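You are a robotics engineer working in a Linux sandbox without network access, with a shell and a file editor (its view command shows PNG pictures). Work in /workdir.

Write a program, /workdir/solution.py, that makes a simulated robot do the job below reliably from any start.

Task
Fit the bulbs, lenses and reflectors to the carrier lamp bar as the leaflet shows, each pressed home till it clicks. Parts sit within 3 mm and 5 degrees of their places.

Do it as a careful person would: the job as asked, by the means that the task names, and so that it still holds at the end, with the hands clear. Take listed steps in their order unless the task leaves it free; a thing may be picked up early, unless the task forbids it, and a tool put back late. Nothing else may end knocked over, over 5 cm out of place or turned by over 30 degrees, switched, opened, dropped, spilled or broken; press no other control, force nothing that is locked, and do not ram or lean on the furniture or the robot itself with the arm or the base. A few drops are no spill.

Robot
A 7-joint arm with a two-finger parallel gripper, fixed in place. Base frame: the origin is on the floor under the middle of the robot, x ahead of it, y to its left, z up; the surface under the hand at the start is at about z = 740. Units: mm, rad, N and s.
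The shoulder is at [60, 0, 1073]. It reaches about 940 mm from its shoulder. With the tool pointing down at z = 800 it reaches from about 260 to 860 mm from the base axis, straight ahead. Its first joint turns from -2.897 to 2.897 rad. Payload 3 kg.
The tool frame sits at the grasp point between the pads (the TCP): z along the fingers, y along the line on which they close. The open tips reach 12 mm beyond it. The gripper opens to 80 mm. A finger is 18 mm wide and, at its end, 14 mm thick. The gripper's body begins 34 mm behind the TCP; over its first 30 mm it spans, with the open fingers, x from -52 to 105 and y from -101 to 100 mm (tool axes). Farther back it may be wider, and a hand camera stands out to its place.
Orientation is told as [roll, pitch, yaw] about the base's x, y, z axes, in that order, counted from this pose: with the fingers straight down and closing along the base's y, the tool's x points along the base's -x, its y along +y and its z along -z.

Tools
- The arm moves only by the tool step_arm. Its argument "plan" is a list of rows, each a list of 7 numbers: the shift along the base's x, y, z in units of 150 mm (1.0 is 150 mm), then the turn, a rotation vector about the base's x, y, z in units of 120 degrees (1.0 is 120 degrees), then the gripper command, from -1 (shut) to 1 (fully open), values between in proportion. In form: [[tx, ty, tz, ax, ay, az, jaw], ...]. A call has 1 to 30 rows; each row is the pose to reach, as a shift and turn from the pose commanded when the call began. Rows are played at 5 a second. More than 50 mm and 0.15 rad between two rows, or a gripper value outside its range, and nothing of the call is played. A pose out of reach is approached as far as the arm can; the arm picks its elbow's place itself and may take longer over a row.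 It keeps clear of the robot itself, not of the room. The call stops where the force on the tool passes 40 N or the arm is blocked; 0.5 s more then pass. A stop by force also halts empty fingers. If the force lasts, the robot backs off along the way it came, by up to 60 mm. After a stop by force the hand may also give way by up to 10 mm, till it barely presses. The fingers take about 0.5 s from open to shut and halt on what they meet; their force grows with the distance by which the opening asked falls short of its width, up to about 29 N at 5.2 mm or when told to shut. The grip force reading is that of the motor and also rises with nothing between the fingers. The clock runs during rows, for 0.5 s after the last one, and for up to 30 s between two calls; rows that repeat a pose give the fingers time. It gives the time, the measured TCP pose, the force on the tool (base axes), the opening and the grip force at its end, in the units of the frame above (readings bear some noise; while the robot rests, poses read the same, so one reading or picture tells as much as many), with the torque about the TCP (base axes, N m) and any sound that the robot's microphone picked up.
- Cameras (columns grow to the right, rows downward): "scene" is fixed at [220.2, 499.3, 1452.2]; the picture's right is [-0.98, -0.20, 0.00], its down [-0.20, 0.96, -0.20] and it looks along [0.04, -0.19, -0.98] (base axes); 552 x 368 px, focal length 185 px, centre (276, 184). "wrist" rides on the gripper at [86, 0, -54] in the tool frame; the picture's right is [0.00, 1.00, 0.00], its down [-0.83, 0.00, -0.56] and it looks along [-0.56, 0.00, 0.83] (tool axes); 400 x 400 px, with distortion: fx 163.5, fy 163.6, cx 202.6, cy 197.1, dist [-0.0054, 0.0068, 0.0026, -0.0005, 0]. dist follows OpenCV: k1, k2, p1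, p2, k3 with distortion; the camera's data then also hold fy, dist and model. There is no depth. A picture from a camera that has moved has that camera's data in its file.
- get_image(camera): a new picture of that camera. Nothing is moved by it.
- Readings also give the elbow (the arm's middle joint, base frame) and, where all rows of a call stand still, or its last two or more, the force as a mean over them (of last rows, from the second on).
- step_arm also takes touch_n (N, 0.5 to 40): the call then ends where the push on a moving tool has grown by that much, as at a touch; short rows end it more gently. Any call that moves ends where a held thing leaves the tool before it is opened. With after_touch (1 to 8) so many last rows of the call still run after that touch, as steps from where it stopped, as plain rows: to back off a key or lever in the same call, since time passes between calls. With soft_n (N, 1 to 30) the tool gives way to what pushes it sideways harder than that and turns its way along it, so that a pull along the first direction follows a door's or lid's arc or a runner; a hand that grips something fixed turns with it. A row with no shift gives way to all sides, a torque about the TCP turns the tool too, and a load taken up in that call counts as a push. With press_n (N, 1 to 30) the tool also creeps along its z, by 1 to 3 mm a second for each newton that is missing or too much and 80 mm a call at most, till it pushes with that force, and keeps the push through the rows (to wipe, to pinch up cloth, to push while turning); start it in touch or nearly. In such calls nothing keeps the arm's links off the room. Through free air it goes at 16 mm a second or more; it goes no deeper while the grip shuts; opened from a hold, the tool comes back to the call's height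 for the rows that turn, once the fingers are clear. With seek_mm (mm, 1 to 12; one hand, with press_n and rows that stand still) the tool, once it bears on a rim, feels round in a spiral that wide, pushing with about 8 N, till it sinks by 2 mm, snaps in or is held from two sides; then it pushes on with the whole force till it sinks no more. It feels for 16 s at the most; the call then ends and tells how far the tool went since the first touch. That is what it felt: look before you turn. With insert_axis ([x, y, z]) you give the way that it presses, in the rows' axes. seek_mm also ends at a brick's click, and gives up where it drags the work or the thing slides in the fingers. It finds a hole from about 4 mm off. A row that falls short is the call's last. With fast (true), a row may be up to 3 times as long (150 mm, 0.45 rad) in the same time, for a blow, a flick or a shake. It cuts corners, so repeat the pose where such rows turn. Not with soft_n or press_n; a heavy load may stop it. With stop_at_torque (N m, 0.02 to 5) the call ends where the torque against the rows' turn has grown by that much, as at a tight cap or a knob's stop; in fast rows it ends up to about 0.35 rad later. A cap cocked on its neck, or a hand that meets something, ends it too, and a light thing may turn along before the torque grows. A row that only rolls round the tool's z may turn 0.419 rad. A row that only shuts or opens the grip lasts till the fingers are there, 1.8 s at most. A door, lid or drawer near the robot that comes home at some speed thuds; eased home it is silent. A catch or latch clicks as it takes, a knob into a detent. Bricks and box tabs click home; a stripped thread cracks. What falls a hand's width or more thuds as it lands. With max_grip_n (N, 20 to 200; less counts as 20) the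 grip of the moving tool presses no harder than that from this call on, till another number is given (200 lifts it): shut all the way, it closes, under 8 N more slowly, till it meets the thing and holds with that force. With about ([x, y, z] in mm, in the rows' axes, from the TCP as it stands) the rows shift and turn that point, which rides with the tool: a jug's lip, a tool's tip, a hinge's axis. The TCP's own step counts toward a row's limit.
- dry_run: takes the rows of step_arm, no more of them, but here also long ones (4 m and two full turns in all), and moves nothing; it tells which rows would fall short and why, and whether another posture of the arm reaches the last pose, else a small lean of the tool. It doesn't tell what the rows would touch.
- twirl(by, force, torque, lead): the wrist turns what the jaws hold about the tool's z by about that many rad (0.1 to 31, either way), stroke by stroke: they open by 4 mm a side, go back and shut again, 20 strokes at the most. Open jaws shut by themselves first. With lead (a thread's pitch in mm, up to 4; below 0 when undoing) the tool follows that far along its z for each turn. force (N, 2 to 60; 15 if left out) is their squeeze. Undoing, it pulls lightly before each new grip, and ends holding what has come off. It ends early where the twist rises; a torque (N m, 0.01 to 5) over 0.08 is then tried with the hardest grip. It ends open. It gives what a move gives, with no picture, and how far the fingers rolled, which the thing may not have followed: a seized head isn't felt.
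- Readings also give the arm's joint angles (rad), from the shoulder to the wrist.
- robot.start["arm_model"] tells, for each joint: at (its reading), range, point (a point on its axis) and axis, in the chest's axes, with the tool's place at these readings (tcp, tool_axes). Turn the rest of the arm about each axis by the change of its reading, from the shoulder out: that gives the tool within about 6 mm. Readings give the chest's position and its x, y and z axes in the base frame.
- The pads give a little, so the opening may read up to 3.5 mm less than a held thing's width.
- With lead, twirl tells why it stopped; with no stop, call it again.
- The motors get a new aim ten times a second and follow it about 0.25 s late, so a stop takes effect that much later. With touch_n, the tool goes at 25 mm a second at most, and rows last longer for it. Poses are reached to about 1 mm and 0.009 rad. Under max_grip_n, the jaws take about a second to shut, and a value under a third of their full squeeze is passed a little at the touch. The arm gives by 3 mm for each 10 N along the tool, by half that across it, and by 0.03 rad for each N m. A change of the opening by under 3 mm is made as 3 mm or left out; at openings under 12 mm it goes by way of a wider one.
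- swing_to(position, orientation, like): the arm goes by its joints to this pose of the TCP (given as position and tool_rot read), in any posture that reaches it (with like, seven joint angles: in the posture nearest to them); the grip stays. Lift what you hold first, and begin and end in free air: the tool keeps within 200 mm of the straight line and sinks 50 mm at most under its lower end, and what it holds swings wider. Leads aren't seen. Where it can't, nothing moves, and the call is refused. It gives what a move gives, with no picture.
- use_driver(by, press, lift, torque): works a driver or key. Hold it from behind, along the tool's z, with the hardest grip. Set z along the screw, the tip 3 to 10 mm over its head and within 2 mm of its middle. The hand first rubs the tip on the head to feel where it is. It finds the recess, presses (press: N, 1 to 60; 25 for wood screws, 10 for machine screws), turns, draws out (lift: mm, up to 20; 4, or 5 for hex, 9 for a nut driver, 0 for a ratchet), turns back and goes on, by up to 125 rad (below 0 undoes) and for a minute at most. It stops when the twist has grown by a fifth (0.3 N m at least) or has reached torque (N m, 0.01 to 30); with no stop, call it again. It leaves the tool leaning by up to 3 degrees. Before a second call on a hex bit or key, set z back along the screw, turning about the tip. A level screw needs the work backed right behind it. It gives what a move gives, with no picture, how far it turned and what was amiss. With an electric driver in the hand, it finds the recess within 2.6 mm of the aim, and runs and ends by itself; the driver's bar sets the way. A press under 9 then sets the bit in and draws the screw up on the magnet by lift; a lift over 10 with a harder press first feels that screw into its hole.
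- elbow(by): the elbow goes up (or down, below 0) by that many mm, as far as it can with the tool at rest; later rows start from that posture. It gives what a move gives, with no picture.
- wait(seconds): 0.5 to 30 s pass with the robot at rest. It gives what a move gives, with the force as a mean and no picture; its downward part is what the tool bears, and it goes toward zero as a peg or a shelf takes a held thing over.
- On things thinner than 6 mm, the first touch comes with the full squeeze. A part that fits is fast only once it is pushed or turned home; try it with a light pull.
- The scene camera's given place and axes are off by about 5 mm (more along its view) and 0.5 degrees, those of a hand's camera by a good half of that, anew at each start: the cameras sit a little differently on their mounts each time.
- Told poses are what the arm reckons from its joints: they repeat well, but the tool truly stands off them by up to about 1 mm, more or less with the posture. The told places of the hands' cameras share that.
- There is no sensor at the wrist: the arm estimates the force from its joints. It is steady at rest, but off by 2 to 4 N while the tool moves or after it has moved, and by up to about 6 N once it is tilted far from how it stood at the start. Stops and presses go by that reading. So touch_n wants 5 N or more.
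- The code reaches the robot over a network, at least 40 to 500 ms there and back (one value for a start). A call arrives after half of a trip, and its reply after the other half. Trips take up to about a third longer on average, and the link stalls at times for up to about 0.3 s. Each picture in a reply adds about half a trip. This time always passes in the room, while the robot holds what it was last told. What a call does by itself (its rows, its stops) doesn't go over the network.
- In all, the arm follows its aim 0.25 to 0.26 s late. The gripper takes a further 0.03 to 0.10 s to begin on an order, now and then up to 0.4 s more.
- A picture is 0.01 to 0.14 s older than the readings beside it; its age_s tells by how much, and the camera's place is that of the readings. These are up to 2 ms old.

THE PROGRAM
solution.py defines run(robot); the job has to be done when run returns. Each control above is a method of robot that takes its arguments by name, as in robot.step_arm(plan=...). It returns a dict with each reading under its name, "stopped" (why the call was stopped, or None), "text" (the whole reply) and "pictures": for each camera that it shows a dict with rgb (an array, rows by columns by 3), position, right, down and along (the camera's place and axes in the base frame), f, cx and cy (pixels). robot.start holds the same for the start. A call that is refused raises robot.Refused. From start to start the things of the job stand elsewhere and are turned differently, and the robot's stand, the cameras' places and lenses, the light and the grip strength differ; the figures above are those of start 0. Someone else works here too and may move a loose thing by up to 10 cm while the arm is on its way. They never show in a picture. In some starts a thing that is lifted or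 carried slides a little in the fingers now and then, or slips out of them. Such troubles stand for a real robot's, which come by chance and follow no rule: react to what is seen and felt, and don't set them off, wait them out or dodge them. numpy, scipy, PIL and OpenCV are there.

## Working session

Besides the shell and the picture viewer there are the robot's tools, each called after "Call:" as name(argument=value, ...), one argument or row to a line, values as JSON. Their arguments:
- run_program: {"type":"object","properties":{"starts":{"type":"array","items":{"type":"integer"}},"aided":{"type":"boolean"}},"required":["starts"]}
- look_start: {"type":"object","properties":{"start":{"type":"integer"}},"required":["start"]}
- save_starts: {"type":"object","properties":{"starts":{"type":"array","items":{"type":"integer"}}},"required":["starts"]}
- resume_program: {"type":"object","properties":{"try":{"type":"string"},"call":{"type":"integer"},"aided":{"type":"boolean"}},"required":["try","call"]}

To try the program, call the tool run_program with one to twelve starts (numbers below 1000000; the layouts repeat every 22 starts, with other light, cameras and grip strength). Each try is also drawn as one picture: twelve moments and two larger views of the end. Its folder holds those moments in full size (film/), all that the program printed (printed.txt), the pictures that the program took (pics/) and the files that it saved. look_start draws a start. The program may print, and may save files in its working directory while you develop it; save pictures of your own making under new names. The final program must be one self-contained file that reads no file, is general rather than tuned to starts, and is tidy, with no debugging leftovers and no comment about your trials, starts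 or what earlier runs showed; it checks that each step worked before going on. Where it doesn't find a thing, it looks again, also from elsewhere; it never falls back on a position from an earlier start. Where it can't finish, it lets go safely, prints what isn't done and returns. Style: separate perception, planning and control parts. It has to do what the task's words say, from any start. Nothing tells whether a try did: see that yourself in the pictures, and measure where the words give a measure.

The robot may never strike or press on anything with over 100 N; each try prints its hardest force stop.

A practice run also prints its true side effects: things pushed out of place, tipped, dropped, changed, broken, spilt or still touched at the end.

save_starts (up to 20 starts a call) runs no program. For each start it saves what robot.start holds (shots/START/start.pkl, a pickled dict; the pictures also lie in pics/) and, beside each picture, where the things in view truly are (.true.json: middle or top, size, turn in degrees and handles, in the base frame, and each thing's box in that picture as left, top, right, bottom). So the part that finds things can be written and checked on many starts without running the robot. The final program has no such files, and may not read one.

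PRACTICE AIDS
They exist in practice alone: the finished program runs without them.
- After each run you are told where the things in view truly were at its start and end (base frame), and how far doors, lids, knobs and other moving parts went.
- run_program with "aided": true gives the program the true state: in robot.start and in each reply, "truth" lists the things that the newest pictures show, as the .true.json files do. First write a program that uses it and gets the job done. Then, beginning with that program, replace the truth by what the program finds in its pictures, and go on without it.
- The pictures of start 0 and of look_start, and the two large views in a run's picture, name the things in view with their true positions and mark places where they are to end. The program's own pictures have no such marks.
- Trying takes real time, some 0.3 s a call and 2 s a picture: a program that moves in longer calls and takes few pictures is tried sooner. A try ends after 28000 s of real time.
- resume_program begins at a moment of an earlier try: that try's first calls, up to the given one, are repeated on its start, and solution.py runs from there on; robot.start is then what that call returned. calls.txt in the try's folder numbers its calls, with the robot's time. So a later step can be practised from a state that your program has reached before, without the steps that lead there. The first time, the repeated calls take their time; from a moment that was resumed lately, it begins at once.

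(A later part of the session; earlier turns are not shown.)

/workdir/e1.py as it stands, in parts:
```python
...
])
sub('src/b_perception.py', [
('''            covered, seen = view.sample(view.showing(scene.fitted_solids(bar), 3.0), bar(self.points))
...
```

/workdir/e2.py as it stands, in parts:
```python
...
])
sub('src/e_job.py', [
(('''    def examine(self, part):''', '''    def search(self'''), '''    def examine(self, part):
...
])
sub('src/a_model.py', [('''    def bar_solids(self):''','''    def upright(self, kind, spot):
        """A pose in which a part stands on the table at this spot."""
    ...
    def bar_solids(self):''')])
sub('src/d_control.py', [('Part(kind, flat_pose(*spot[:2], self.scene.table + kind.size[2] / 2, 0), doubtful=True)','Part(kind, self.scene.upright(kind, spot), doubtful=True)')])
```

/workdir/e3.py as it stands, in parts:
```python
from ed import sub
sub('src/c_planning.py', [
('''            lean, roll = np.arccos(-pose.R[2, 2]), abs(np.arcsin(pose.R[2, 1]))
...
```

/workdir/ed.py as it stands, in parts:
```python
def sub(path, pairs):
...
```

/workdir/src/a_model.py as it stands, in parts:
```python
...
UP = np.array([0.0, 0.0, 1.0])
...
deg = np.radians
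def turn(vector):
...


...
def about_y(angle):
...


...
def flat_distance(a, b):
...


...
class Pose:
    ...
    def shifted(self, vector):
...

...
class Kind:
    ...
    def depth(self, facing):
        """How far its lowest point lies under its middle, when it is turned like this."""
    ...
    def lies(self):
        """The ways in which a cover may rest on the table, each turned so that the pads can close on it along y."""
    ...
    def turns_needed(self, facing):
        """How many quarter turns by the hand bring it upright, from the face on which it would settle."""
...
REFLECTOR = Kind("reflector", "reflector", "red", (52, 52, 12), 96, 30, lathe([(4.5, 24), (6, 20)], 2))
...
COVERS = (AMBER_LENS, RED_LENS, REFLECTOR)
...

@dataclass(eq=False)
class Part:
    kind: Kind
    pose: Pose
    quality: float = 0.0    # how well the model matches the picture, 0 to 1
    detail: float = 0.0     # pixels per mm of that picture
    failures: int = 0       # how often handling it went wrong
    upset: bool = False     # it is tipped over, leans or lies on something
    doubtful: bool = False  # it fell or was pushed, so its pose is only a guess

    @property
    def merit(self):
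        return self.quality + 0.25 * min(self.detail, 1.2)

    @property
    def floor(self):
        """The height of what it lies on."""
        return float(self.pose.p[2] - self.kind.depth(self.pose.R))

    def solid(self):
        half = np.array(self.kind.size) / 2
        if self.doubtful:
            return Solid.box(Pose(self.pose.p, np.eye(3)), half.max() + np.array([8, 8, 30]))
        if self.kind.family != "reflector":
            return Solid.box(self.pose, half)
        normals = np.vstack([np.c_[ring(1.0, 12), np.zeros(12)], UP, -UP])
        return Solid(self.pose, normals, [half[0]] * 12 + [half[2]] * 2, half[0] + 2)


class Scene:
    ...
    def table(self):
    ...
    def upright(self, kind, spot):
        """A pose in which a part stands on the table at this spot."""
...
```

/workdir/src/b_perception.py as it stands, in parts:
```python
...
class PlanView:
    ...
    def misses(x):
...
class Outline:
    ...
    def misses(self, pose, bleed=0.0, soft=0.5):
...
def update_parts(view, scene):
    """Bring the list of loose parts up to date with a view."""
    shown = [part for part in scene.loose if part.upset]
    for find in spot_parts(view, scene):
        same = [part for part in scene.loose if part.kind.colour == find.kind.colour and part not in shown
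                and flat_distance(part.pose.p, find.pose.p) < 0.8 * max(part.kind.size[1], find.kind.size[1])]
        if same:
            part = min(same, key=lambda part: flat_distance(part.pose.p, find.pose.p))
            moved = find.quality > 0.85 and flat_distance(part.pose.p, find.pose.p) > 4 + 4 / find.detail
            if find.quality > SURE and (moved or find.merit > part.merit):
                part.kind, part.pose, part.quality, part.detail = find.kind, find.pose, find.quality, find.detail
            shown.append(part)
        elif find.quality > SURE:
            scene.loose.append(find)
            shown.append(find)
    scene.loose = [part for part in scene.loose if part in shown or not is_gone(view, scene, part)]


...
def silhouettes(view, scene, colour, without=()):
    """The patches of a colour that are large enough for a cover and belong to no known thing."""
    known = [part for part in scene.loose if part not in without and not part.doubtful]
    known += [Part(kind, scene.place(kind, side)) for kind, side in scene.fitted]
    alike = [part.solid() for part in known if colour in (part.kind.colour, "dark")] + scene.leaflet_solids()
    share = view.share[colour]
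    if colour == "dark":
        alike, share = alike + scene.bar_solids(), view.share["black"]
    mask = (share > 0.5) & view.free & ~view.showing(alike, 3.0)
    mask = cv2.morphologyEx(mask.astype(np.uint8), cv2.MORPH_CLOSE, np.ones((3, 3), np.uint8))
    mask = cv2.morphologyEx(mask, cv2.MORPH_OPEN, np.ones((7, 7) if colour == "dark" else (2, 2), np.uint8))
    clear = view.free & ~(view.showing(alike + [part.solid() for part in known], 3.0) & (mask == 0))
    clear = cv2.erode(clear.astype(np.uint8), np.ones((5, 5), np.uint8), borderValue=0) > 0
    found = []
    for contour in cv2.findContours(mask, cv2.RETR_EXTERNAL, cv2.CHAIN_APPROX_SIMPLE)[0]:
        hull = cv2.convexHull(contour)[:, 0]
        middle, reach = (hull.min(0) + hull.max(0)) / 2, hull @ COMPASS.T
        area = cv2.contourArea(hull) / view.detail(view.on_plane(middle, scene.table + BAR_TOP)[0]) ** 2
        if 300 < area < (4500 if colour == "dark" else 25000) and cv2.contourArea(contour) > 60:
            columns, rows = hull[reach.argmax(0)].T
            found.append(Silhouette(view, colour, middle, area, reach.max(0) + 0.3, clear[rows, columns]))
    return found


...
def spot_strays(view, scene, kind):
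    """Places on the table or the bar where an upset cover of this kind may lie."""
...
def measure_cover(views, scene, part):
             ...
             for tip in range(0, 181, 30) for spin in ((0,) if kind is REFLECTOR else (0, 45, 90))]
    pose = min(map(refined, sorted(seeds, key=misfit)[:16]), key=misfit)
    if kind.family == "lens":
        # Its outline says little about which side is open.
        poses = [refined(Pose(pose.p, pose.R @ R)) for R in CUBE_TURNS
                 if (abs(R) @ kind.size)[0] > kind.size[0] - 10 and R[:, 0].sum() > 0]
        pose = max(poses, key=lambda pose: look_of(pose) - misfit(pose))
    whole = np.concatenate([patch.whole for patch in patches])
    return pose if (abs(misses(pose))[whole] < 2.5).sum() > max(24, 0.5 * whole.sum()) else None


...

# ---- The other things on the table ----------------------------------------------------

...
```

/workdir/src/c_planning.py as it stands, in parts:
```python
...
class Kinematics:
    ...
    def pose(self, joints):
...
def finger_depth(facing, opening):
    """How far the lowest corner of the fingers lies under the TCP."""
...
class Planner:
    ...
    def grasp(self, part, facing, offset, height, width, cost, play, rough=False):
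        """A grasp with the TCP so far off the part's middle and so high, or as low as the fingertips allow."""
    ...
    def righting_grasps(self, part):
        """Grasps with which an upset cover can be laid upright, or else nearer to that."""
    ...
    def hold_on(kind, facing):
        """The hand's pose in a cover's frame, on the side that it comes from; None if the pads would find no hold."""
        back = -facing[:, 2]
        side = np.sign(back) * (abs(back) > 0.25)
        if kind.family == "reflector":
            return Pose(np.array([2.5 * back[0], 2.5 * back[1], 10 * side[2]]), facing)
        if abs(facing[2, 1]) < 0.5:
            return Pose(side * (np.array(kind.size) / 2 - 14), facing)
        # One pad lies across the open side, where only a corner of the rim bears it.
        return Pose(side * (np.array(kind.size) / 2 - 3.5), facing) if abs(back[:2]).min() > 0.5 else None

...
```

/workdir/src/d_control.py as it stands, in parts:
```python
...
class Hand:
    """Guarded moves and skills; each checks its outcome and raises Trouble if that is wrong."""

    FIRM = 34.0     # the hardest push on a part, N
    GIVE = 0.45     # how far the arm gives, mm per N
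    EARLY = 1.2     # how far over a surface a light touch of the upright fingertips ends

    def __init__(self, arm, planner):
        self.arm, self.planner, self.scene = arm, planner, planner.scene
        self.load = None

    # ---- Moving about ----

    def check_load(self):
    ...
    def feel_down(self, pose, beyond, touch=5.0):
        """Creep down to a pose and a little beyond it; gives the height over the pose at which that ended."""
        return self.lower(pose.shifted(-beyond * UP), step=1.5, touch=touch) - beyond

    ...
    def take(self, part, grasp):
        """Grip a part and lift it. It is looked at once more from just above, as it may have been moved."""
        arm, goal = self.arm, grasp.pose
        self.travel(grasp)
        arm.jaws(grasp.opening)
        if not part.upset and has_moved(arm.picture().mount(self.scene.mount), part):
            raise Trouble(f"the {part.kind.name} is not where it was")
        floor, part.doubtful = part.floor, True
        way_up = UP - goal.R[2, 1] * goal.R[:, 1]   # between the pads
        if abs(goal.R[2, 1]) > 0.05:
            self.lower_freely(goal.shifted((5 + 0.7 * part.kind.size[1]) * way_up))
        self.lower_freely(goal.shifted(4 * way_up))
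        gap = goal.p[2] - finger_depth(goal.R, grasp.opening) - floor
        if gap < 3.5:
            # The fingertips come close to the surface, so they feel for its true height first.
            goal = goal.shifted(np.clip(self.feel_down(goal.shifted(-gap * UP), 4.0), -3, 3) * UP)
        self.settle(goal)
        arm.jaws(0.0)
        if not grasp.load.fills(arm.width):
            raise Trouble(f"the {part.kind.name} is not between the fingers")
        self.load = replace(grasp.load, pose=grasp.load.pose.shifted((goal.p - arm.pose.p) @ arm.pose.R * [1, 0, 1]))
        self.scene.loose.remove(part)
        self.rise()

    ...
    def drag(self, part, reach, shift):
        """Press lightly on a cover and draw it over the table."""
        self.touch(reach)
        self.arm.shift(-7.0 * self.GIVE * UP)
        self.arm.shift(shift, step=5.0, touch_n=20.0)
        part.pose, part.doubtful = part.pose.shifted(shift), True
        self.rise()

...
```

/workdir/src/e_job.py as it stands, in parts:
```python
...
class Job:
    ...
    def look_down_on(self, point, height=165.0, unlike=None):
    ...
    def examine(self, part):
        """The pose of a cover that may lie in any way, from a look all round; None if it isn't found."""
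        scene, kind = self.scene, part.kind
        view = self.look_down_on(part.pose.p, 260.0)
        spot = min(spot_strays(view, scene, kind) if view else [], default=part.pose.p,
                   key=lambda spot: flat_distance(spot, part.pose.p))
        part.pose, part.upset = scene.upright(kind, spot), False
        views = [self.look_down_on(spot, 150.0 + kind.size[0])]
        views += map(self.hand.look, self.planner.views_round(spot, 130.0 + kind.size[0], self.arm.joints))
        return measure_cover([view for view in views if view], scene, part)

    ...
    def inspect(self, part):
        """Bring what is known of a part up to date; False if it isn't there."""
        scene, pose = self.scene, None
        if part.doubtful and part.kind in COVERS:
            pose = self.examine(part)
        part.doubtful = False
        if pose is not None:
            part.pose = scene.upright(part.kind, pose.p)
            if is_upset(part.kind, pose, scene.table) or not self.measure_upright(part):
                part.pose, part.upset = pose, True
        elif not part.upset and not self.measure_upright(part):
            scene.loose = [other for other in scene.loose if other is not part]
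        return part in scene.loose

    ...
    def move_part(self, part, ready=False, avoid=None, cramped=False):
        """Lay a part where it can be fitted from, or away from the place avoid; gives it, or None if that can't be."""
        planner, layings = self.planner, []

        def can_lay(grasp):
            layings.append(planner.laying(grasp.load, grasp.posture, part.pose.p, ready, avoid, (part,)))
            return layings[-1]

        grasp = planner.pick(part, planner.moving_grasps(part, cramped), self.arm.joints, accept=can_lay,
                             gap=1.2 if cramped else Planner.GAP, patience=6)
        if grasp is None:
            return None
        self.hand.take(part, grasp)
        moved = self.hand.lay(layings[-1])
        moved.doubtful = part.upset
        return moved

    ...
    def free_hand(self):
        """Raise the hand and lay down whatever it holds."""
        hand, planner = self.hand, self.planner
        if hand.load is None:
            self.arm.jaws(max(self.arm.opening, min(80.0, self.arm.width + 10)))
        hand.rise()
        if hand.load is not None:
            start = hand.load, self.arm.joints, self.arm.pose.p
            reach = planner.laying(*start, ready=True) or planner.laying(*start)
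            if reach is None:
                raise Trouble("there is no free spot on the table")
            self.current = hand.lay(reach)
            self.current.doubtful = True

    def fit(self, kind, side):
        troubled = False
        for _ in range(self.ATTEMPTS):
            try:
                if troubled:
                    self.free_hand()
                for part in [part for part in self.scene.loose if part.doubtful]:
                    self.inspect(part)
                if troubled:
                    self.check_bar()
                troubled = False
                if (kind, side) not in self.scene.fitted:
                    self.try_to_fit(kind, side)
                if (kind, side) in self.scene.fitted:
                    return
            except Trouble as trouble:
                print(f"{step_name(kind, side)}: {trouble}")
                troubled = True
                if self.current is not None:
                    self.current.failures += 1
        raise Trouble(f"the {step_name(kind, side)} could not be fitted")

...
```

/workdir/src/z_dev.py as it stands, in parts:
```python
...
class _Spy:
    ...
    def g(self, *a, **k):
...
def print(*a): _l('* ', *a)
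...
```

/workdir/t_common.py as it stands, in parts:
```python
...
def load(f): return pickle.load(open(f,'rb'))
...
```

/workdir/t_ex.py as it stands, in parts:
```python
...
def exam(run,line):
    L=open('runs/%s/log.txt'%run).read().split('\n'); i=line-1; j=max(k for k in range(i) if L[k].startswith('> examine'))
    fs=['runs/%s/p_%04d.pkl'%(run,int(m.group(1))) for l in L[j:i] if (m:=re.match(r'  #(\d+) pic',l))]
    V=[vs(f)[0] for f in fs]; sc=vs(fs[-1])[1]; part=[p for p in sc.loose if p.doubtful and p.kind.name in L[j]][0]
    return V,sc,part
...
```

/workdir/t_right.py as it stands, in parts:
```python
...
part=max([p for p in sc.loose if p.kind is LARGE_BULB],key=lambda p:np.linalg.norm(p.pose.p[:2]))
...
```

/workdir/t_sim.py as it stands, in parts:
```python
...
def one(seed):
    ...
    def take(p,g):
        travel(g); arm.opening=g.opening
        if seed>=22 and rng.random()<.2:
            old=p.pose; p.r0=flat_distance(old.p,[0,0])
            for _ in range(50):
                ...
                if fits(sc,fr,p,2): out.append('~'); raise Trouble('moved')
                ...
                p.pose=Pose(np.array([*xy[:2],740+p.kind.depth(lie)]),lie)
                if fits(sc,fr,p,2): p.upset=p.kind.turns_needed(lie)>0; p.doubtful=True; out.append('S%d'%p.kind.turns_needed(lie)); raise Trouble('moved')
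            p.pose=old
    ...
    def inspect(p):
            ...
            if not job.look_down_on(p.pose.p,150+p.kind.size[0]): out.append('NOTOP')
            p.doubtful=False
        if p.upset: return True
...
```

```bash
cd /workdir && export OMP_NUM_THREADS=1 OPENBLAS_NUM_THREADS=1 && cat > e4.py <<'E'
from ed import sub
sub('src/a_model.py', [
('''    doubtful: bool = False  # it fell or was pushed, so its pose is only a guess
''','''    doubt: float = 0.0      # after a fall or a push it may lie in any way, and this far off its pose
'''),
('if self.doubtful:','if self.doubt:'),
('''@dataclass(eq=False)
class Part:''','''NUDGED, FALLEN = 60.0, 230.0    # how far a part may stray


@dataclass(eq=False)
class Part:'''),
])
sub('src/b_perception.py', [
('shown = [part for part in scene.loose if part.upset]','shown = [part for part in scene.loose if part.upset or part.doubt]'),
('and not part.doubtful]','and not part.doubt]'),
(('''    return pose if (abs(misses(pose))[whole]''','''# ---- The other things'''),'''    agreeing = (abs(misses(pose))[whole] < 3.5).sum()
    return settled(kind, pose, scene.table) if agreeing > max(24, 0.5 * whole.sum()) else None


def settled(kind, pose, table):
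    """A measured pose, set square on a face and down on the table where it nearly is so."""
    rest = max((lie[2] for lie in kind.lies()), key=lambda up: up @ pose.R[2])
    R = pose.R @ turn(np.cross(rest, pose.R[2])) if rest @ pose.R[2] > np.cos(deg(15)) else pose.R
    height = pose.p[2] - kind.depth(R) - table
    return Pose(pose.p - height * UP if height < 7 else pose.p, R)


def is_upset(kind, pose, table):
    """Whether a measured cover does anything but stand upright on the table."""
    return pose.R[2, 2] < 0.99 or pose.p[2] > table + kind.size[2] / 2 + 1


'''),
])
sub('src/c_planning.py', [('10 * side[2]]','11 * side[2]]')])
sub('src/d_control.py', [
('doubtful=True','doubt=FALLEN'),
('floor, part.doubtful = part.floor, True','part.doubt = NUDGED'),
('finger_depth(goal.R, grasp.opening) - floor','finger_depth(goal.R, grasp.opening) - part.floor'),
('part.pose, part.doubtful = part.pose.shifted(shift), True','part.pose, part.doubt = part.pose.shifted(shift), NUDGED'),
('step=1.5, touch=touch','step=1.0, touch=touch'),
('EARLY = 1.2','EARLY = 0.8'),
])
sub('src/e_job.py', [
(('''        scene, kind = self.scene, part.kind
        view = self.look_down_on(part.pose.p, 260.0)''','''        views = [self.look_down_on(spot, 150'''),'''        scene, kind, spot = self.scene, part.kind, part.pose.p
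        if view := self.look_down_on(spot, 260.0):
            known = list(scene.loose)
            update_parts(view, scene)
            scene.loose = [other for other in scene.loose if other in known or other.kind is not kind]
            near = [stray for stray in spot_strays(view, scene, kind) if flat_distance(stray, spot) < part.doubt]
            spot = min(near, key=lambda stray: flat_distance(stray, part.pose.p), default=spot)
        part.pose, part.upset = scene.upright(kind, spot), False
'''),
('if part.doubtful and part.kind in COVERS','if part.doubt and part.kind in COVERS'),
('part.doubtful = False','part.doubt = 0.0'),
('doubtful=True','doubt=NUDGED'),
('moved.doubtful = part.upset','moved.doubt = NUDGED if part.upset else 0.0'),
('self.current.doubtful = True','self.current.doubt = NUDGED'),
('if part.doubtful]','if part.doubt]'),
])
E
python e4.py; sed -i 's/p\.doubtful=True/p.doubt=60/g; s/p\.doubtful=False/p.doubt=0/; s/p\.doubtful/p.doubt/g' t_sim.py t_ex.py src/z_dev.py; grep -n doubtful src/*.py; cat >> t_right.py <<'E'
for lie in (about_y(np.pi/2),about_y(np.pi)):
    p=Part(REFLECTOR,Pose(sc.spots[len(sc.spots)//3]+REFLECTOR.depth(lie)*UP,lie),upset=True)
    print(sorted({(round(np.degrees(np.arccos(-g.pose.R[2,2]))*np.sign(g.pose.R[2,0])),round(g.cost,1)) for g in pl.righting_grasps(p) if REFLECTOR.turns_needed(g.load.lie)<REFLECTOR.turns_needed(lie) and g.opening>70}))
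E
python t_right.py | tail -2; ./build.sh exp_slip.py
```

```text
[(-39, np.float64(-0.0)), (57, np.float64(0.1))]
[(-33, np.float64(10.1)), (51, np.float64(10.0))]
2189 solution.py
smoke ok: swing_to
```

Call:
run_program(
  starts=[47,54,56,57,58,59,60,61,62,63,66,68],
  aided=true,
)

```text
start 47: the program ran to its end; ended at 1062 s after 661 calls; force stops 0; side effects: lb red1 is still touched; picture: runs/022_start47/film.png
truly, at the start (base frame, mm): carrier lamp bar middle [558.0, 483.0, 759.0], turned -44.0 degrees; small bulb middle [438.0, 735.0, 747.0], turned 71.0 degrees; large bulb middle [497.0, 260.0, 749.0], turned -81.0 degrees; amber bulb middle [294.0, 639.0, 749.0], turned -147.0 degrees; small bulb middle [561.0, 347.0, 747.0], turned 27.0 degrees; large bulb middle [657.0, 256.0, 749.0], turned -64.0 degrees; amber bulb middle [698.0, 148.0, 749.0], turned -137.0 degrees; round reflector middle [348.0, 814.0, 746.0], turned 15.0 degrees; red lens middle [265.0, 546.0, 765.0], turned 159.0 degrees; amber lens middle [207.0, 697.0, 765.0], turned 105.0 degrees; round reflector middle [599.0, 178.0, 746.0], turned -180.0 degrees; red lens middle [821.0, 379.0, 765.0], turned 134.0 degrees; amber lens middle [814.0, 231.0, 765.0], turned -100.0 degrees; bulb block middle [391.0, 462.0, 747.0], turned -45.0 degrees
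truly, at the end (base frame, mm): carrier lamp bar middle [558.0, 484.0, 759.0], turned -44.0 degrees; small bulb middle [438.0, 735.0, 747.0], turned 71.0 degrees; large bulb middle [497.0, 260.0, 749.0], turned -81.0 degrees; amber bulb middle [294.0, 639.0, 749.0], turned -147.0 degrees; small bulb middle [561.0, 347.0, 747.0], turned 27.0 degrees; round reflector middle [527.0, 511.0, 770.0], turned -97.0 degrees; red lens middle [683.0, 362.0, 789.0], turned 136.0 degrees; amber lens middle [376.0, 662.0, 789.0], turned 136.0 degrees; round reflector middle [489.0, 551.0, 770.0], turned -38.0 degrees; red lens middle [469.0, 469.0, 837.0], turned 132.0 degrees; bulb block middle [388.0, 460.0, 747.0], turned -48.0 degrees; bulb block middle [532.0, 321.0, 747.0], turned -45.0 degrees; leaflet middle [719.0, 701.0, 873.0], turned -49.0 degrees
.planner.route(arm.joints, reach.posture, max(arm.width, arm.opening), self.load)
                                           ^^^^^^^^^^^^^
AttributeError: 'NoneType' object has no attribute 'posture'

3 fitted; calls 661 sim 1062 cpu 82

start 54: the program ran to its end; ended at 1140 s after 697 calls; force stops 0; side effects: none; picture: runs/022_start54/film.png
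truly, at the start (base frame, mm): carrier lamp bar middle [683.0, -100.0, 759.0], turned -90.0 degrees; small bulb middle [766.0, 192.0, 747.0], turned -115.0 degrees; large bulb middle [491.0, -108.0, 749.0], turned 117.0 degrees; amber bulb middle [605.0, -5.0, 749.0], turned 91.0 degrees; amber bulb middle [801.0, -300.0, 749.0], turned -91.0 degrees; round reflector middle [485.0, 30.0, 746.0], turned -148.0 degrees; red lens middle [529.0, 224.0, 765.0], turned -87.0 degrees; amber lens middle [701.0, 303.0, 765.0], turned 53.0 degrees; round reflector middle [644.0, -457.0, 746.0], turned -95.0 degrees; red lens middle [475.0, -201.0, 765.0], turned -76.0 degrees; amber lens middle [888.0, -307.0, 765.0], turned -19.0 degrees; bulb block middle [553.0, -200.0, 747.0], turned -90.0 degrees
truly, at the end (base frame, mm): carrier lamp bar middle [683.0, -100.0, 759.0], turned -90.0 degrees; small bulb middle [766.0, 192.0, 747.0], turned -115.0 degrees; large bulb middle [491.0, -108.0, 749.0], turned 117.0 degrees; amber bulb middle [597.0, -63.0, 750.0], turned 0.0 degrees; small bulb middle [753.0, -135.0, 747.0], turned 34.0 degrees; large bulb middle [770.0, 22.0, 749.0], turned -168.0 degrees; amber bulb middle [801.0, -300.0, 749.0], turned -91.0 degrees; round reflector middle [683.0, -4.0, 770.0], turned -87.0 degrees; red lens middle [683.0, 74.0, 789.0], turned -90.0 degrees; amber lens middle [683.0, 155.0, 789.0], turned -90.0 degrees; round reflector middle [644.0, -457.0, 746.0], turned -95.0 degrees; red lens middle [683.0, -274.0, 789.0], turned -90.0 degrees; amber lens middle [888.0, -307.0, 765.0], turned -19.0 degrees; leaflet middle [904.0, -11.0, 873.0], turned -90.0 degrees; bulb block middle [551.0, 0.0, 747.0], turned -88.0 degrees;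 bulb block middle [550.0, -200.0, 747.0], turned -93.0 degrees
4 fitted; calls 697 sim 1140 cpu 55

start 56: the program ran to its end; ended at 1231 s after 870 calls; force stops 1, the hardest at 40 N; side effects: none; picture: runs/022_start56/film.png
truly, at the start (base frame, mm): carrier lamp bar middle [554.0, 412.0, 759.0], turned -45.0 degrees; large bulb middle [616.0, 69.0, 749.0], turned -57.0 degrees; amber bulb middle [534.0, 588.0, 749.0], turned -165.0 degrees; small bulb middle [463.0, 209.0, 747.0], turned -27.0 degrees; large bulb middle [790.0, 451.0, 749.0], turned 75.0 degrees; amber bulb middle [407.0, 279.0, 749.0], turned 23.0 degrees; round reflector middle [200.0, 455.0, 746.0], turned 63.0 degrees; red lens middle [258.0, 550.0, 765.0], turned 30.0 degrees; amber lens middle [247.0, 715.0, 765.0], turned -113.0 degrees; round reflector middle [718.0, 65.0, 746.0], turned -36.0 degrees; red lens middle [902.0, 176.0, 765.0], turned 29.0 degrees; amber lens middle [663.0, 157.0, 765.0], turned -37.0 degrees; bulb block middle [532.0, 250.0, 747.0], turned -45.0 degrees; bulb block middle [391.0, 391.0, 747.0], turned -45.0 degrees
truly, at the end (base frame, mm): carrier lamp bar middle [555.0, 413.0, 759.0], turned -45.0 degrees; small bulb middle [434.0, 666.0, 747.0], turned -116.0 degrees; large bulb middle [616.0, 69.0, 749.0], turned -57.0 degrees; amber bulb middle [534.0, 588.0, 749.0], turned -165.0 degrees; small bulb middle [463.0, 209.0, 747.0], turned -27.0 degrees; large bulb middle [790.0, 451.0, 749.0], turned 75.0 degrees; amber bulb middle [407.0, 279.0, 749.0], turned 23.0 degrees; round reflector middle [200.0, 455.0, 746.0], turned 63.0 degrees; red lens middle [432.0, 537.0, 789.0], turned -45.0 degrees; amber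 lens middle [375.0, 594.0, 789.0], turned -45.0 degrees; round reflector middle [622.0, 345.0, 770.0], turned -82.0 degrees; red lens middle [677.0, 289.0, 789.0], turned -45.0 degrees; amber lens middle [663.0, 157.0, 765.0], turned -37.0 degrees; leaflet middle [652.0, 668.0, 873.0], turned -44.0 degrees; bulb block middle [391.0, 391.0, 747.0], turned -45.0 degrees; bulb block middle [531.0, 247.0, 747.0], turned -43.0 degrees
4 fitted; calls 870 sim 1231 cpu 68

start 57: the program ran to its end; ended at 937 s after 641 calls; force stops 0; side effects: none; picture: runs/022_start57/film.png
truly, at the start (base frame, mm): carrier lamp bar middle [447.0, 448.0, 759.0], turned -45.0 degrees; small bulb middle [304.0, 487.0, 747.0], turned -143.0 degrees; large bulb middle [387.0, 215.0, 749.0], turned -40.0 degrees; amber bulb middle [250.0, 360.0, 749.0], turned -82.0 degrees; small bulb middle [534.0, 74.0, 747.0], turned -54.0 degrees; large bulb middle [549.0, 208.0, 749.0], turned -85.0 degrees; amber bulb middle [347.0, 248.0, 749.0], turned 113.0 degrees; round reflector middle [161.0, 523.0, 746.0], turned 140.0 degrees; red lens middle [148.0, 764.0, 765.0], turned 173.0 degrees; amber lens middle [365.0, 773.0, 765.0], turned 71.0 degrees; round reflector middle [659.0, 368.0, 746.0], turned -123.0 degrees; red lens middle [903.0, 297.0, 765.0], turned -70.0 degrees; amber lens middle [802.0, 233.0, 765.0], turned 146.0 degrees; bulb block middle [285.0, 426.0, 747.0], turned -45.0 degrees; bulb block middle [426.0, 285.0, 747.0], turned -45.0 degrees
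truly, at the end (base frame, mm): carrier lamp bar middle [447.0, 448.0, 759.0], turned -45.0 degrees; small bulb middle [304.0, 487.0, 747.0], turned -143.0 degrees; large bulb middle [387.0, 215.0, 749.0], turned -40.0 degrees; amber bulb middle [250.0, 360.0, 749.0], turned -82.0 degrees; small bulb middle [534.0, 74.0, 747.0], turned -54.0 degrees; large bulb middle [549.0, 209.0, 749.0], turned -85.0 degrees; amber bulb middle [347.0, 248.0, 749.0], turned 113.0 degrees; round reflector middle [153.0, 519.0, 746.0], turned 147.0 degrees; red lens middle [324.0, 571.0, 789.0], turned -45.0 degrees; amber lens middle [267.0, 628.0, 789.0], turned -45.0 degrees; round reflector middle [515.0, 380.0, 770.0], turned -152.0 degrees; red lens middle [903.0, 297.0, 765.0], turned -70.0 degrees; amber lens middle [628.0, 268.0, 789.0], turned -45.0 degrees; leaflet middle [653.0, 627.0, 873.0], turned -55.0 degrees; bulb block middle [285.0, 426.0, 747.0], turned -45.0 degrees; bulb block middle [423.0, 282.0, 747.0], turned -43.0 degrees
4 fitted; calls 641 sim 937 cpu 59

start 58: the program ran to its end; ended at 837 s after 557 calls; force stops 0; side effects: none; picture: runs/022_start58/film.png
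truly, at the start (base frame, mm): carrier lamp bar middle [518.0, 448.0, 759.0], turned -45.0 degrees; small bulb middle [246.0, 552.0, 747.0], turned 23.0 degrees; large bulb middle [417.0, 444.0, 749.0], turned -105.0 degrees; amber bulb middle [557.0, 292.0, 749.0], turned -68.0 degrees; small bulb middle [521.0, 170.0, 747.0], turned 24.0 degrees; large bulb middle [557.0, 562.0, 749.0], turned 136.0 degrees; amber bulb middle [612.0, 112.0, 749.0], turned -169.0 degrees; round reflector middle [388.0, 743.0, 746.0], turned -43.0 degrees; red lens middle [249.0, 426.0, 765.0], turned -35.0 degrees; amber lens middle [242.0, 670.0, 765.0], turned 17.0 degrees; round reflector middle [652.0, 181.0, 746.0], turned 57.0 degrees; red lens middle [832.0, 142.0, 765.0], turned -55.0 degrees; amber lens middle [839.0, 386.0, 765.0], turned -167.0 degrees; bulb block middle [497.0, 285.0, 747.0], turned -45.0 degrees
truly, at the end (base frame, mm): carrier lamp bar middle [518.0, 448.0, 759.0], turned -45.0 degrees; small bulb middle [246.0, 552.0, 747.0], turned 23.0 degrees; large bulb middle [417.0, 444.0, 749.0], turned -105.0 degrees; amber bulb middle [536.0, 315.0, 750.0], turned 20.0 degrees; small bulb middle [521.0, 170.0, 747.0], turned 24.0 degrees; large bulb middle [557.0, 562.0, 749.0], turned 136.0 degrees; amber bulb middle [612.0, 112.0, 749.0], turned -169.0 degrees; round reflector middle [451.0, 515.0, 770.0], turned -91.0 degrees; red lens middle [249.0, 426.0, 765.0], turned -35.0 degrees; amber lens middle [242.0, 670.0, 765.0], turned 17.0 degrees; round reflector middle [586.0, 380.0, 770.0], turned 8.0 degrees; red lens middle [641.0, 325.0, 789.0], turned 135.0 degrees; amber lens middle [699.0, 267.0, 789.0], turned 135.0 degrees; leaflet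 middle [694.0, 658.0, 873.0], turned -49.0 degrees; bulb block middle [355.0, 425.0, 747.0], turned -44.0 degrees; bulb block middle [495.0, 284.0, 747.0], turned -47.0 degrees
4 fitted; calls 557 sim 837 cpu 53

start 59: the program ran to its end; ended at 985 s after 594 calls; force stops 0; side effects: none; picture: runs/022_start59/film.png
truly, at the start (base frame, mm): carrier lamp bar middle [448.0, 448.0, 759.0], turned -45.0 degrees; small bulb middle [361.0, 353.0, 747.0], turned 23.0 degrees; large bulb middle [242.0, 381.0, 749.0], turned -118.0 degrees; amber bulb middle [169.0, 488.0, 749.0], turned -170.0 degrees; large bulb middle [514.0, 87.0, 749.0], turned -88.0 degrees; amber bulb middle [516.0, 258.0, 749.0], turned 12.0 degrees; round reflector middle [31.0, 682.0, 746.0], turned 61.0 degrees; red lens middle [120.0, 564.0, 765.0], turned -9.0 degrees; amber lens middle [235.0, 760.0, 765.0], turned -161.0 degrees; round reflector middle [561.0, 151.0, 746.0], turned 120.0 degrees; red lens middle [362.0, 229.0, 765.0], turned -42.0 degrees; amber lens middle [807.0, 154.0, 765.0], turned 121.0 degrees; bulb block middle [285.0, 426.0, 747.0], turned -45.0 degrees
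truly, at the end (base frame, mm): carrier lamp bar middle [448.0, 447.0, 759.0], turned -45.0 degrees; small bulb middle [365.0, 341.0, 747.0], turned -69.0 degrees; large bulb middle [242.0, 381.0, 749.0], turned -118.0 degrees; amber bulb middle [169.0, 488.0, 749.0], turned -170.0 degrees; small bulb middle [707.0, 248.0, 747.0], turned 141.0 degrees; large bulb middle [514.0, 87.0, 749.0], turned -88.0 degrees; amber bulb middle [516.0, 258.0, 749.0], turned 12.0 degrees; round reflector middle [380.0, 515.0, 770.0], turned 44.0 degrees; red lens middle [324.0, 570.0, 789.0], turned -45.0 degrees; amber lens middle [235.0, 760.0, 765.0], turned -161.0 degrees; round reflector middle [561.0, 151.0, 746.0], turned 120.0 degrees; red lens middle [571.0, 325.0, 789.0], turned -45.0 degrees; amber lens middle [628.0, 267.0, 789.0], turned -45.0 degrees; leaflet middle [622.0, 609.0, 873.0], turned -34.0 degrees; bulb block middle [285.0, 426.0, 747.0], turned -45.0 degrees; bulb block middle [425.0, 283.0, 747.0], turned -43.0 degrees
4 fitted; calls 594 sim 985 cpu 48

start 60: the program ran to its end; ended at 1301 s after 670 calls; force stops 0; side effects: none; picture: runs/022_start60/film.png
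truly, at the start (base frame, mm): carrier lamp bar middle [524.0, 396.0, 759.0], turned -45.0 degrees; small bulb middle [538.0, 92.0, 747.0], turned 79.0 degrees; large bulb middle [364.0, 427.0, 749.0], turned -33.0 degrees; amber bulb middle [278.0, 694.0, 749.0], turned 141.0 degrees; small bulb middle [545.0, 483.0, 747.0], turned 144.0 degrees; large bulb middle [328.0, 305.0, 749.0], turned -131.0 degrees; amber bulb middle [478.0, 326.0, 749.0], turned 106.0 degrees; round reflector middle [334.0, 788.0, 746.0], turned 151.0 degrees; red lens middle [266.0, 487.0, 765.0], turned 14.0 degrees; amber lens middle [217.0, 590.0, 765.0], turned -123.0 degrees; round reflector middle [645.0, -19.0, 746.0], turned -97.0 degrees; red lens middle [764.0, 51.0, 765.0], turned -58.0 degrees; amber lens middle [856.0, 147.0, 765.0], turned -174.0 degrees; bulb block middle [356.0, 356.0, 747.0], turned -45.0 degrees; bulb block middle [497.0, 214.0, 747.0], turned -45.0 degrees
truly, at the end (base frame, mm): carrier lamp bar middle [524.0, 396.0, 759.0], turned -45.0 degrees; small bulb middle [538.0, 92.0, 747.0], turned 79.0 degrees; large bulb middle [328.0, 423.0, 749.0], turned 46.0 degrees; amber bulb middle [278.0, 694.0, 749.0], turned 141.0 degrees; small bulb middle [545.0, 483.0, 747.0], turned 144.0 degrees; large bulb middle [328.0, 305.0, 749.0], turned -131.0 degrees; amber bulb middle [478.0, 326.0, 749.0], turned 106.0 degrees; round reflector middle [456.0, 464.0, 770.0], turned -148.0 degrees; red lens middle [401.0, 519.0, 789.0], turned -45.0 degrees; amber lens middle [217.0, 590.0, 765.0], turned -123.0 degrees; round reflector middle [592.0, 328.0, 770.0], turned -99.0 degrees; red lens middle [646.0, 272.0, 789.0], turned -45.0 degrees; amber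 lens middle [856.0, 147.0, 765.0], turned -174.0 degrees; leaflet middle [763.0, 504.0, 873.0], turned -57.0 degrees; bulb block middle [355.0, 355.0, 747.0], turned -44.0 degrees; bulb block middle [497.0, 214.0, 747.0], turned -45.0 degrees
4 fitted; calls 670 sim 1300 cpu 59

start 61: the program ran to its end; ended at 1039 s after 633 calls; force stops 0; side effects: none; picture: runs/022_start61/film.png
truly, at the start (base frame, mm): carrier lamp bar middle [500.0, 391.0, 759.0], turned 136.0 degrees; small bulb middle [530.0, 689.0, 747.0], turned 91.0 degrees; large bulb middle [447.0, 308.0, 749.0], turned -137.0 degrees; small bulb middle [432.0, 183.0, 747.0], turned 68.0 degrees; large bulb middle [284.0, 309.0, 749.0], turned -90.0 degrees; amber bulb middle [371.0, 241.0, 749.0], turned 37.0 degrees; round reflector middle [447.0, 769.0, 746.0], turned -85.0 degrees; red lens middle [178.0, 605.0, 765.0], turned 131.0 degrees; amber lens middle [246.0, 365.0, 765.0], turned 45.0 degrees; round reflector middle [605.0, 93.0, 746.0], turned 56.0 degrees; red lens middle [656.0, 5.0, 765.0], turned -97.0 degrees; amber lens middle [784.0, 127.0, 765.0], turned -12.0 degrees; bulb block middle [356.0, 356.0, 747.0], turned -45.0 degrees; bulb block middle [497.0, 214.0, 747.0], turned -45.0 degrees
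truly, at the end (base frame, mm): carrier lamp bar middle [500.0, 391.0, 759.0], turned 136.0 degrees; small bulb middle [530.0, 689.0, 747.0], turned 91.0 degrees; large bulb middle [447.0, 308.0, 749.0], turned -137.0 degrees; amber bulb middle [189.0, 501.0, 749.0], turned 173.0 degrees; small bulb middle [432.0, 183.0, 747.0], turned 68.0 degrees; large bulb middle [284.0, 309.0, 749.0], turned -90.0 degrees; amber bulb middle [371.0, 241.0, 749.0], turned 37.0 degrees; round reflector middle [431.0, 457.0, 770.0], turned -167.0 degrees; red lens middle [178.0, 605.0, 765.0], turned 131.0 degrees; amber lens middle [316.0, 566.0, 789.0], turned -44.0 degrees; round reflector middle [570.0, 324.0, 770.0], turned -130.0 degrees; red lens middle [656.0, 5.0, 765.0], turned -97.0 degrees; amber lens middle [685.0, 215.0, 789.0], turned -44.0 degrees; bulb block middle [356.0, 356.0, 747.0], turned -45.0 degrees; leaflet middle [786.0, 462.0, 873.0], turned -56.0 degrees; bulb block middle [493.0, 211.0, 747.0], turned -50.0 degrees
4 fitted; calls 633 sim 1038 cpu 69

start 62: the program ran to its end; ended at 1003 s after 586 calls; force stops 0; side effects: none; picture: runs/022_start62/film.png
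truly, at the start (base frame, mm): carrier lamp bar middle [543.0, 376.0, 759.0], turned 132.0 degrees; small bulb middle [359.0, 236.0, 747.0], turned 52.0 degrees; large bulb middle [588.0, 174.0, 749.0], turned 168.0 degrees; amber bulb middle [440.0, 183.0, 749.0], turned -97.0 degrees; small bulb middle [623.0, 133.0, 747.0], turned -112.0 degrees; large bulb middle [590.0, 91.0, 749.0], turned -75.0 degrees; amber bulb middle [499.0, 100.0, 749.0], turned 38.0 degrees; round reflector middle [278.0, 597.0, 746.0], turned 44.0 degrees; red lens middle [194.0, 485.0, 765.0], turned -144.0 degrees; amber lens middle [214.0, 670.0, 765.0], turned 132.0 degrees; round reflector middle [826.0, 12.0, 746.0], turned 48.0 degrees; red lens middle [900.0, 117.0, 765.0], turned 53.0 degrees; amber lens middle [664.0, 51.0, 765.0], turned -60.0 degrees; bulb block middle [497.0, 214.0, 747.0], turned -45.0 degrees; bulb block middle [356.0, 356.0, 747.0], turned -45.0 degrees
truly, at the end (base frame, mm): carrier lamp bar middle [544.0, 376.0, 759.0], turned 132.0 degrees; small bulb middle [359.0, 236.0, 747.0], turned 52.0 degrees; large bulb middle [641.0, 152.0, 750.0], turned 84.0 degrees; amber bulb middle [440.0, 183.0, 749.0], turned -97.0 degrees; small bulb middle [620.0, 132.0, 747.0], turned 165.0 degrees; large bulb middle [590.0, 91.0, 749.0], turned -75.0 degrees; amber bulb middle [499.0, 100.0, 749.0], turned 38.0 degrees; round reflector middle [278.0, 597.0, 746.0], turned 44.0 degrees; red lens middle [426.0, 504.0, 789.0], turned -48.0 degrees; amber lens middle [372.0, 564.0, 789.0], turned 132.0 degrees; round reflector middle [826.0, 12.0, 746.0], turned 48.0 degrees; red lens middle [661.0, 247.0, 789.0], turned 132.0 degrees; amber lens middle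 [715.0, 187.0, 789.0], turned 132.0 degrees; leaflet middle [600.0, 625.0, 873.0], turned -42.0 degrees; bulb block middle [496.0, 214.0, 747.0], turned -45.0 degrees; bulb block middle [356.0, 356.0, 747.0], turned -45.0 degrees
4 fitted; calls 586 sim 1002 cpu 54

start 63: the program ran to its end; ended at 849 s after 603 calls; force stops 0; side effects: none; picture: runs/022_start63/film.png
truly, at the start (base frame, mm): carrier lamp bar middle [518.0, 432.0, 759.0], turned -46.0 degrees; small bulb middle [277.0, 689.0, 747.0], turned -56.0 degrees; large bulb middle [196.0, 487.0, 750.0], turned 10.0 degrees; amber bulb middle [214.0, 673.0, 749.0], turned 105.0 degrees; small bulb middle [443.0, 256.0, 747.0], turned -169.0 degrees; large bulb middle [426.0, 349.0, 749.0], turned 119.0 degrees; amber bulb middle [265.0, 417.0, 749.0], turned 45.0 degrees; round reflector middle [273.0, 835.0, 746.0], turned -156.0 degrees; red lens middle [124.0, 584.0, 765.0], turned -97.0 degrees; amber lens middle [133.0, 716.0, 765.0], turned -140.0 degrees; round reflector middle [826.0, 257.0, 746.0], turned -20.0 degrees; red lens middle [734.0, 119.0, 765.0], turned 108.0 degrees; amber lens middle [620.0, 178.0, 765.0], turned 73.0 degrees; bulb block middle [497.0, 285.0, 747.0], turned -45.0 degrees; bulb block middle [356.0, 426.0, 747.0], turned -45.0 degrees
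truly, at the end (base frame, mm): carrier lamp bar middle [519.0, 432.0, 759.0], turned -46.0 degrees; small bulb middle [277.0, 689.0, 747.0], turned -56.0 degrees; large bulb middle [196.0, 487.0, 750.0], turned 10.0 degrees; amber bulb middle [214.0, 673.0, 749.0], turned 105.0 degrees; small bulb middle [443.0, 256.0, 747.0], turned -169.0 degrees; large bulb middle [426.0, 349.0, 749.0], turned 119.0 degrees; amber bulb middle [265.0, 417.0, 749.0], turned 45.0 degrees; round reflector middle [273.0, 835.0, 746.0], turned -156.0 degrees; red lens middle [398.0, 557.0, 789.0], turned 134.0 degrees; amber lens middle [341.0, 615.0, 789.0], turned 134.0 degrees; round reflector middle [585.0, 363.0, 770.0], turned 29.0 degrees; red lens middle [639.0, 307.0, 789.0], turned -46.0 degrees; amber lens middle [623.0, 176.0, 765.0], turned 70.0 degrees; leaflet middle [706.0, 623.0, 873.0], turned -53.0 degrees; bulb block middle [493.0, 283.0, 747.0], turned -49.0 degrees; bulb block middle [356.0, 426.0, 747.0], turned -45.0 degrees
4 fitted; calls 603 sim 848 cpu 54

start 66: the program ran to its end; ended at 1097 s after 708 calls; force stops 0; side effects: none; picture: runs/022_start66/film.png
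truly, at the start (base frame, mm): carrier lamp bar middle [306.0, 518.0, 759.0], turned -45.0 degrees; small bulb middle [248.0, 470.0, 747.0], turned 145.0 degrees; large bulb middle [489.0, 460.0, 749.0], turned 68.0 degrees; amber bulb middle [255.0, 696.0, 750.0], turned -8.0 degrees; small bulb middle [381.0, 555.0, 747.0], turned 21.0 degrees; large bulb middle [74.0, 454.0, 749.0], turned 174.0 degrees; amber bulb middle [553.0, 427.0, 749.0], turned 74.0 degrees; round reflector middle [3.0, 791.0, 746.0], turned -26.0 degrees; red lens middle [-68.0, 696.0, 765.0], turned 37.0 degrees; amber lens middle [181.0, 847.0, 765.0], turned -119.0 degrees; round reflector middle [429.0, 196.0, 746.0], turned -117.0 degrees; red lens middle [692.0, 252.0, 765.0], turned 73.0 degrees; amber lens middle [685.0, 490.0, 765.0], turned -8.0 degrees; bulb block middle [285.0, 356.0, 747.0], turned -45.0 degrees
truly, at the end (base frame, mm): carrier lamp bar middle [306.0, 518.0, 759.0], turned -45.0 degrees; small bulb middle [221.0, 435.0, 747.0], turned 118.0 degrees; large bulb middle [489.0, 460.0, 749.0], turned 68.0 degrees; amber bulb middle [255.0, 696.0, 750.0], turned -8.0 degrees; small bulb middle [381.0, 555.0, 747.0], turned 21.0 degrees; amber bulb middle [553.0, 427.0, 749.0], turned 74.0 degrees; round reflector middle [238.0, 586.0, 770.0], turned -115.0 degrees; amber lens middle [126.0, 698.0, 789.0], turned -45.0 degrees; round reflector middle [374.0, 450.0, 770.0], turned -138.0 degrees; red lens middle [429.0, 395.0, 789.0], turned -45.0 degrees; amber lens middle [685.0, 490.0, 765.0], turned -8.0 degrees; leaflet middle [451.0, 704.0, 873.0], turned -48.0 degrees; bulb block middle [144.0, 498.0, 747.0], turned -46.0 degrees; bulb block middle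 [283.0, 355.0, 747.0], turned -45.0 degrees
4 fitted; calls 708 sim 1096 cpu 58

start 68: the program ran to its end; ended at 1143 s after 725 calls; force stops 0; side effects: none; picture: runs/022_start68/film.png
truly, at the start (base frame, mm): carrier lamp bar middle [382.0, 533.0, 759.0], turned -48.0 degrees; large bulb middle [161.0, 561.0, 749.0], turned 150.0 degrees; amber bulb middle [350.0, 374.0, 749.0], turned -125.0 degrees; large bulb middle [575.0, 144.0, 749.0], turned -8.0 degrees; amber bulb middle [323.0, 449.0, 749.0], turned 45.0 degrees; round reflector middle [76.0, 433.0, 746.0], turned 4.0 degrees; red lens middle [-22.0, 614.0, 765.0], turned 56.0 degrees; amber lens middle [29.0, 713.0, 765.0], turned 69.0 degrees; round reflector middle [551.0, -1.0, 746.0], turned -24.0 degrees; red lens middle [529.0, 227.0, 765.0], turned 128.0 degrees; amber lens middle [657.0, 218.0, 765.0], turned -132.0 degrees; bulb block middle [356.0, 285.0, 747.0], turned -45.0 degrees; bulb block middle [214.0, 426.0, 747.0], turned -45.0 degrees
truly, at the end (base frame, mm): carrier lamp bar middle [382.0, 532.0, 759.0], turned -48.0 degrees; small bulb middle [253.0, 299.0, 747.0], turned -25.0 degrees; large bulb middle [140.0, 563.0, 750.0], turned 168.0 degrees; amber bulb middle [350.0, 374.0, 749.0], turned -125.0 degrees; small bulb middle [197.0, 334.0, 747.0], turned -31.0 degrees; amber bulb middle [323.0, 449.0, 749.0], turned 45.0 degrees; round reflector middle [318.0, 604.0, 770.0], turned 175.0 degrees; red lens middle [266.0, 662.0, 789.0], turned 132.0 degrees; amber lens middle [29.0, 713.0, 765.0], turned 69.0 degrees; red lens middle [498.0, 403.0, 789.0], turned -48.0 degrees; amber lens middle [552.0, 342.0, 789.0], turned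 132.0 degrees; leaflet middle [588.0, 629.0, 873.0], turned -52.0 degrees; bulb block middle [214.0, 426.0, 747.0], turned -45.0 degrees; bulb block middle [356.0, 285.0, 747.0], turned -45.0 degrees
4 fitted; calls 725 sim 1143 cpu 84
```

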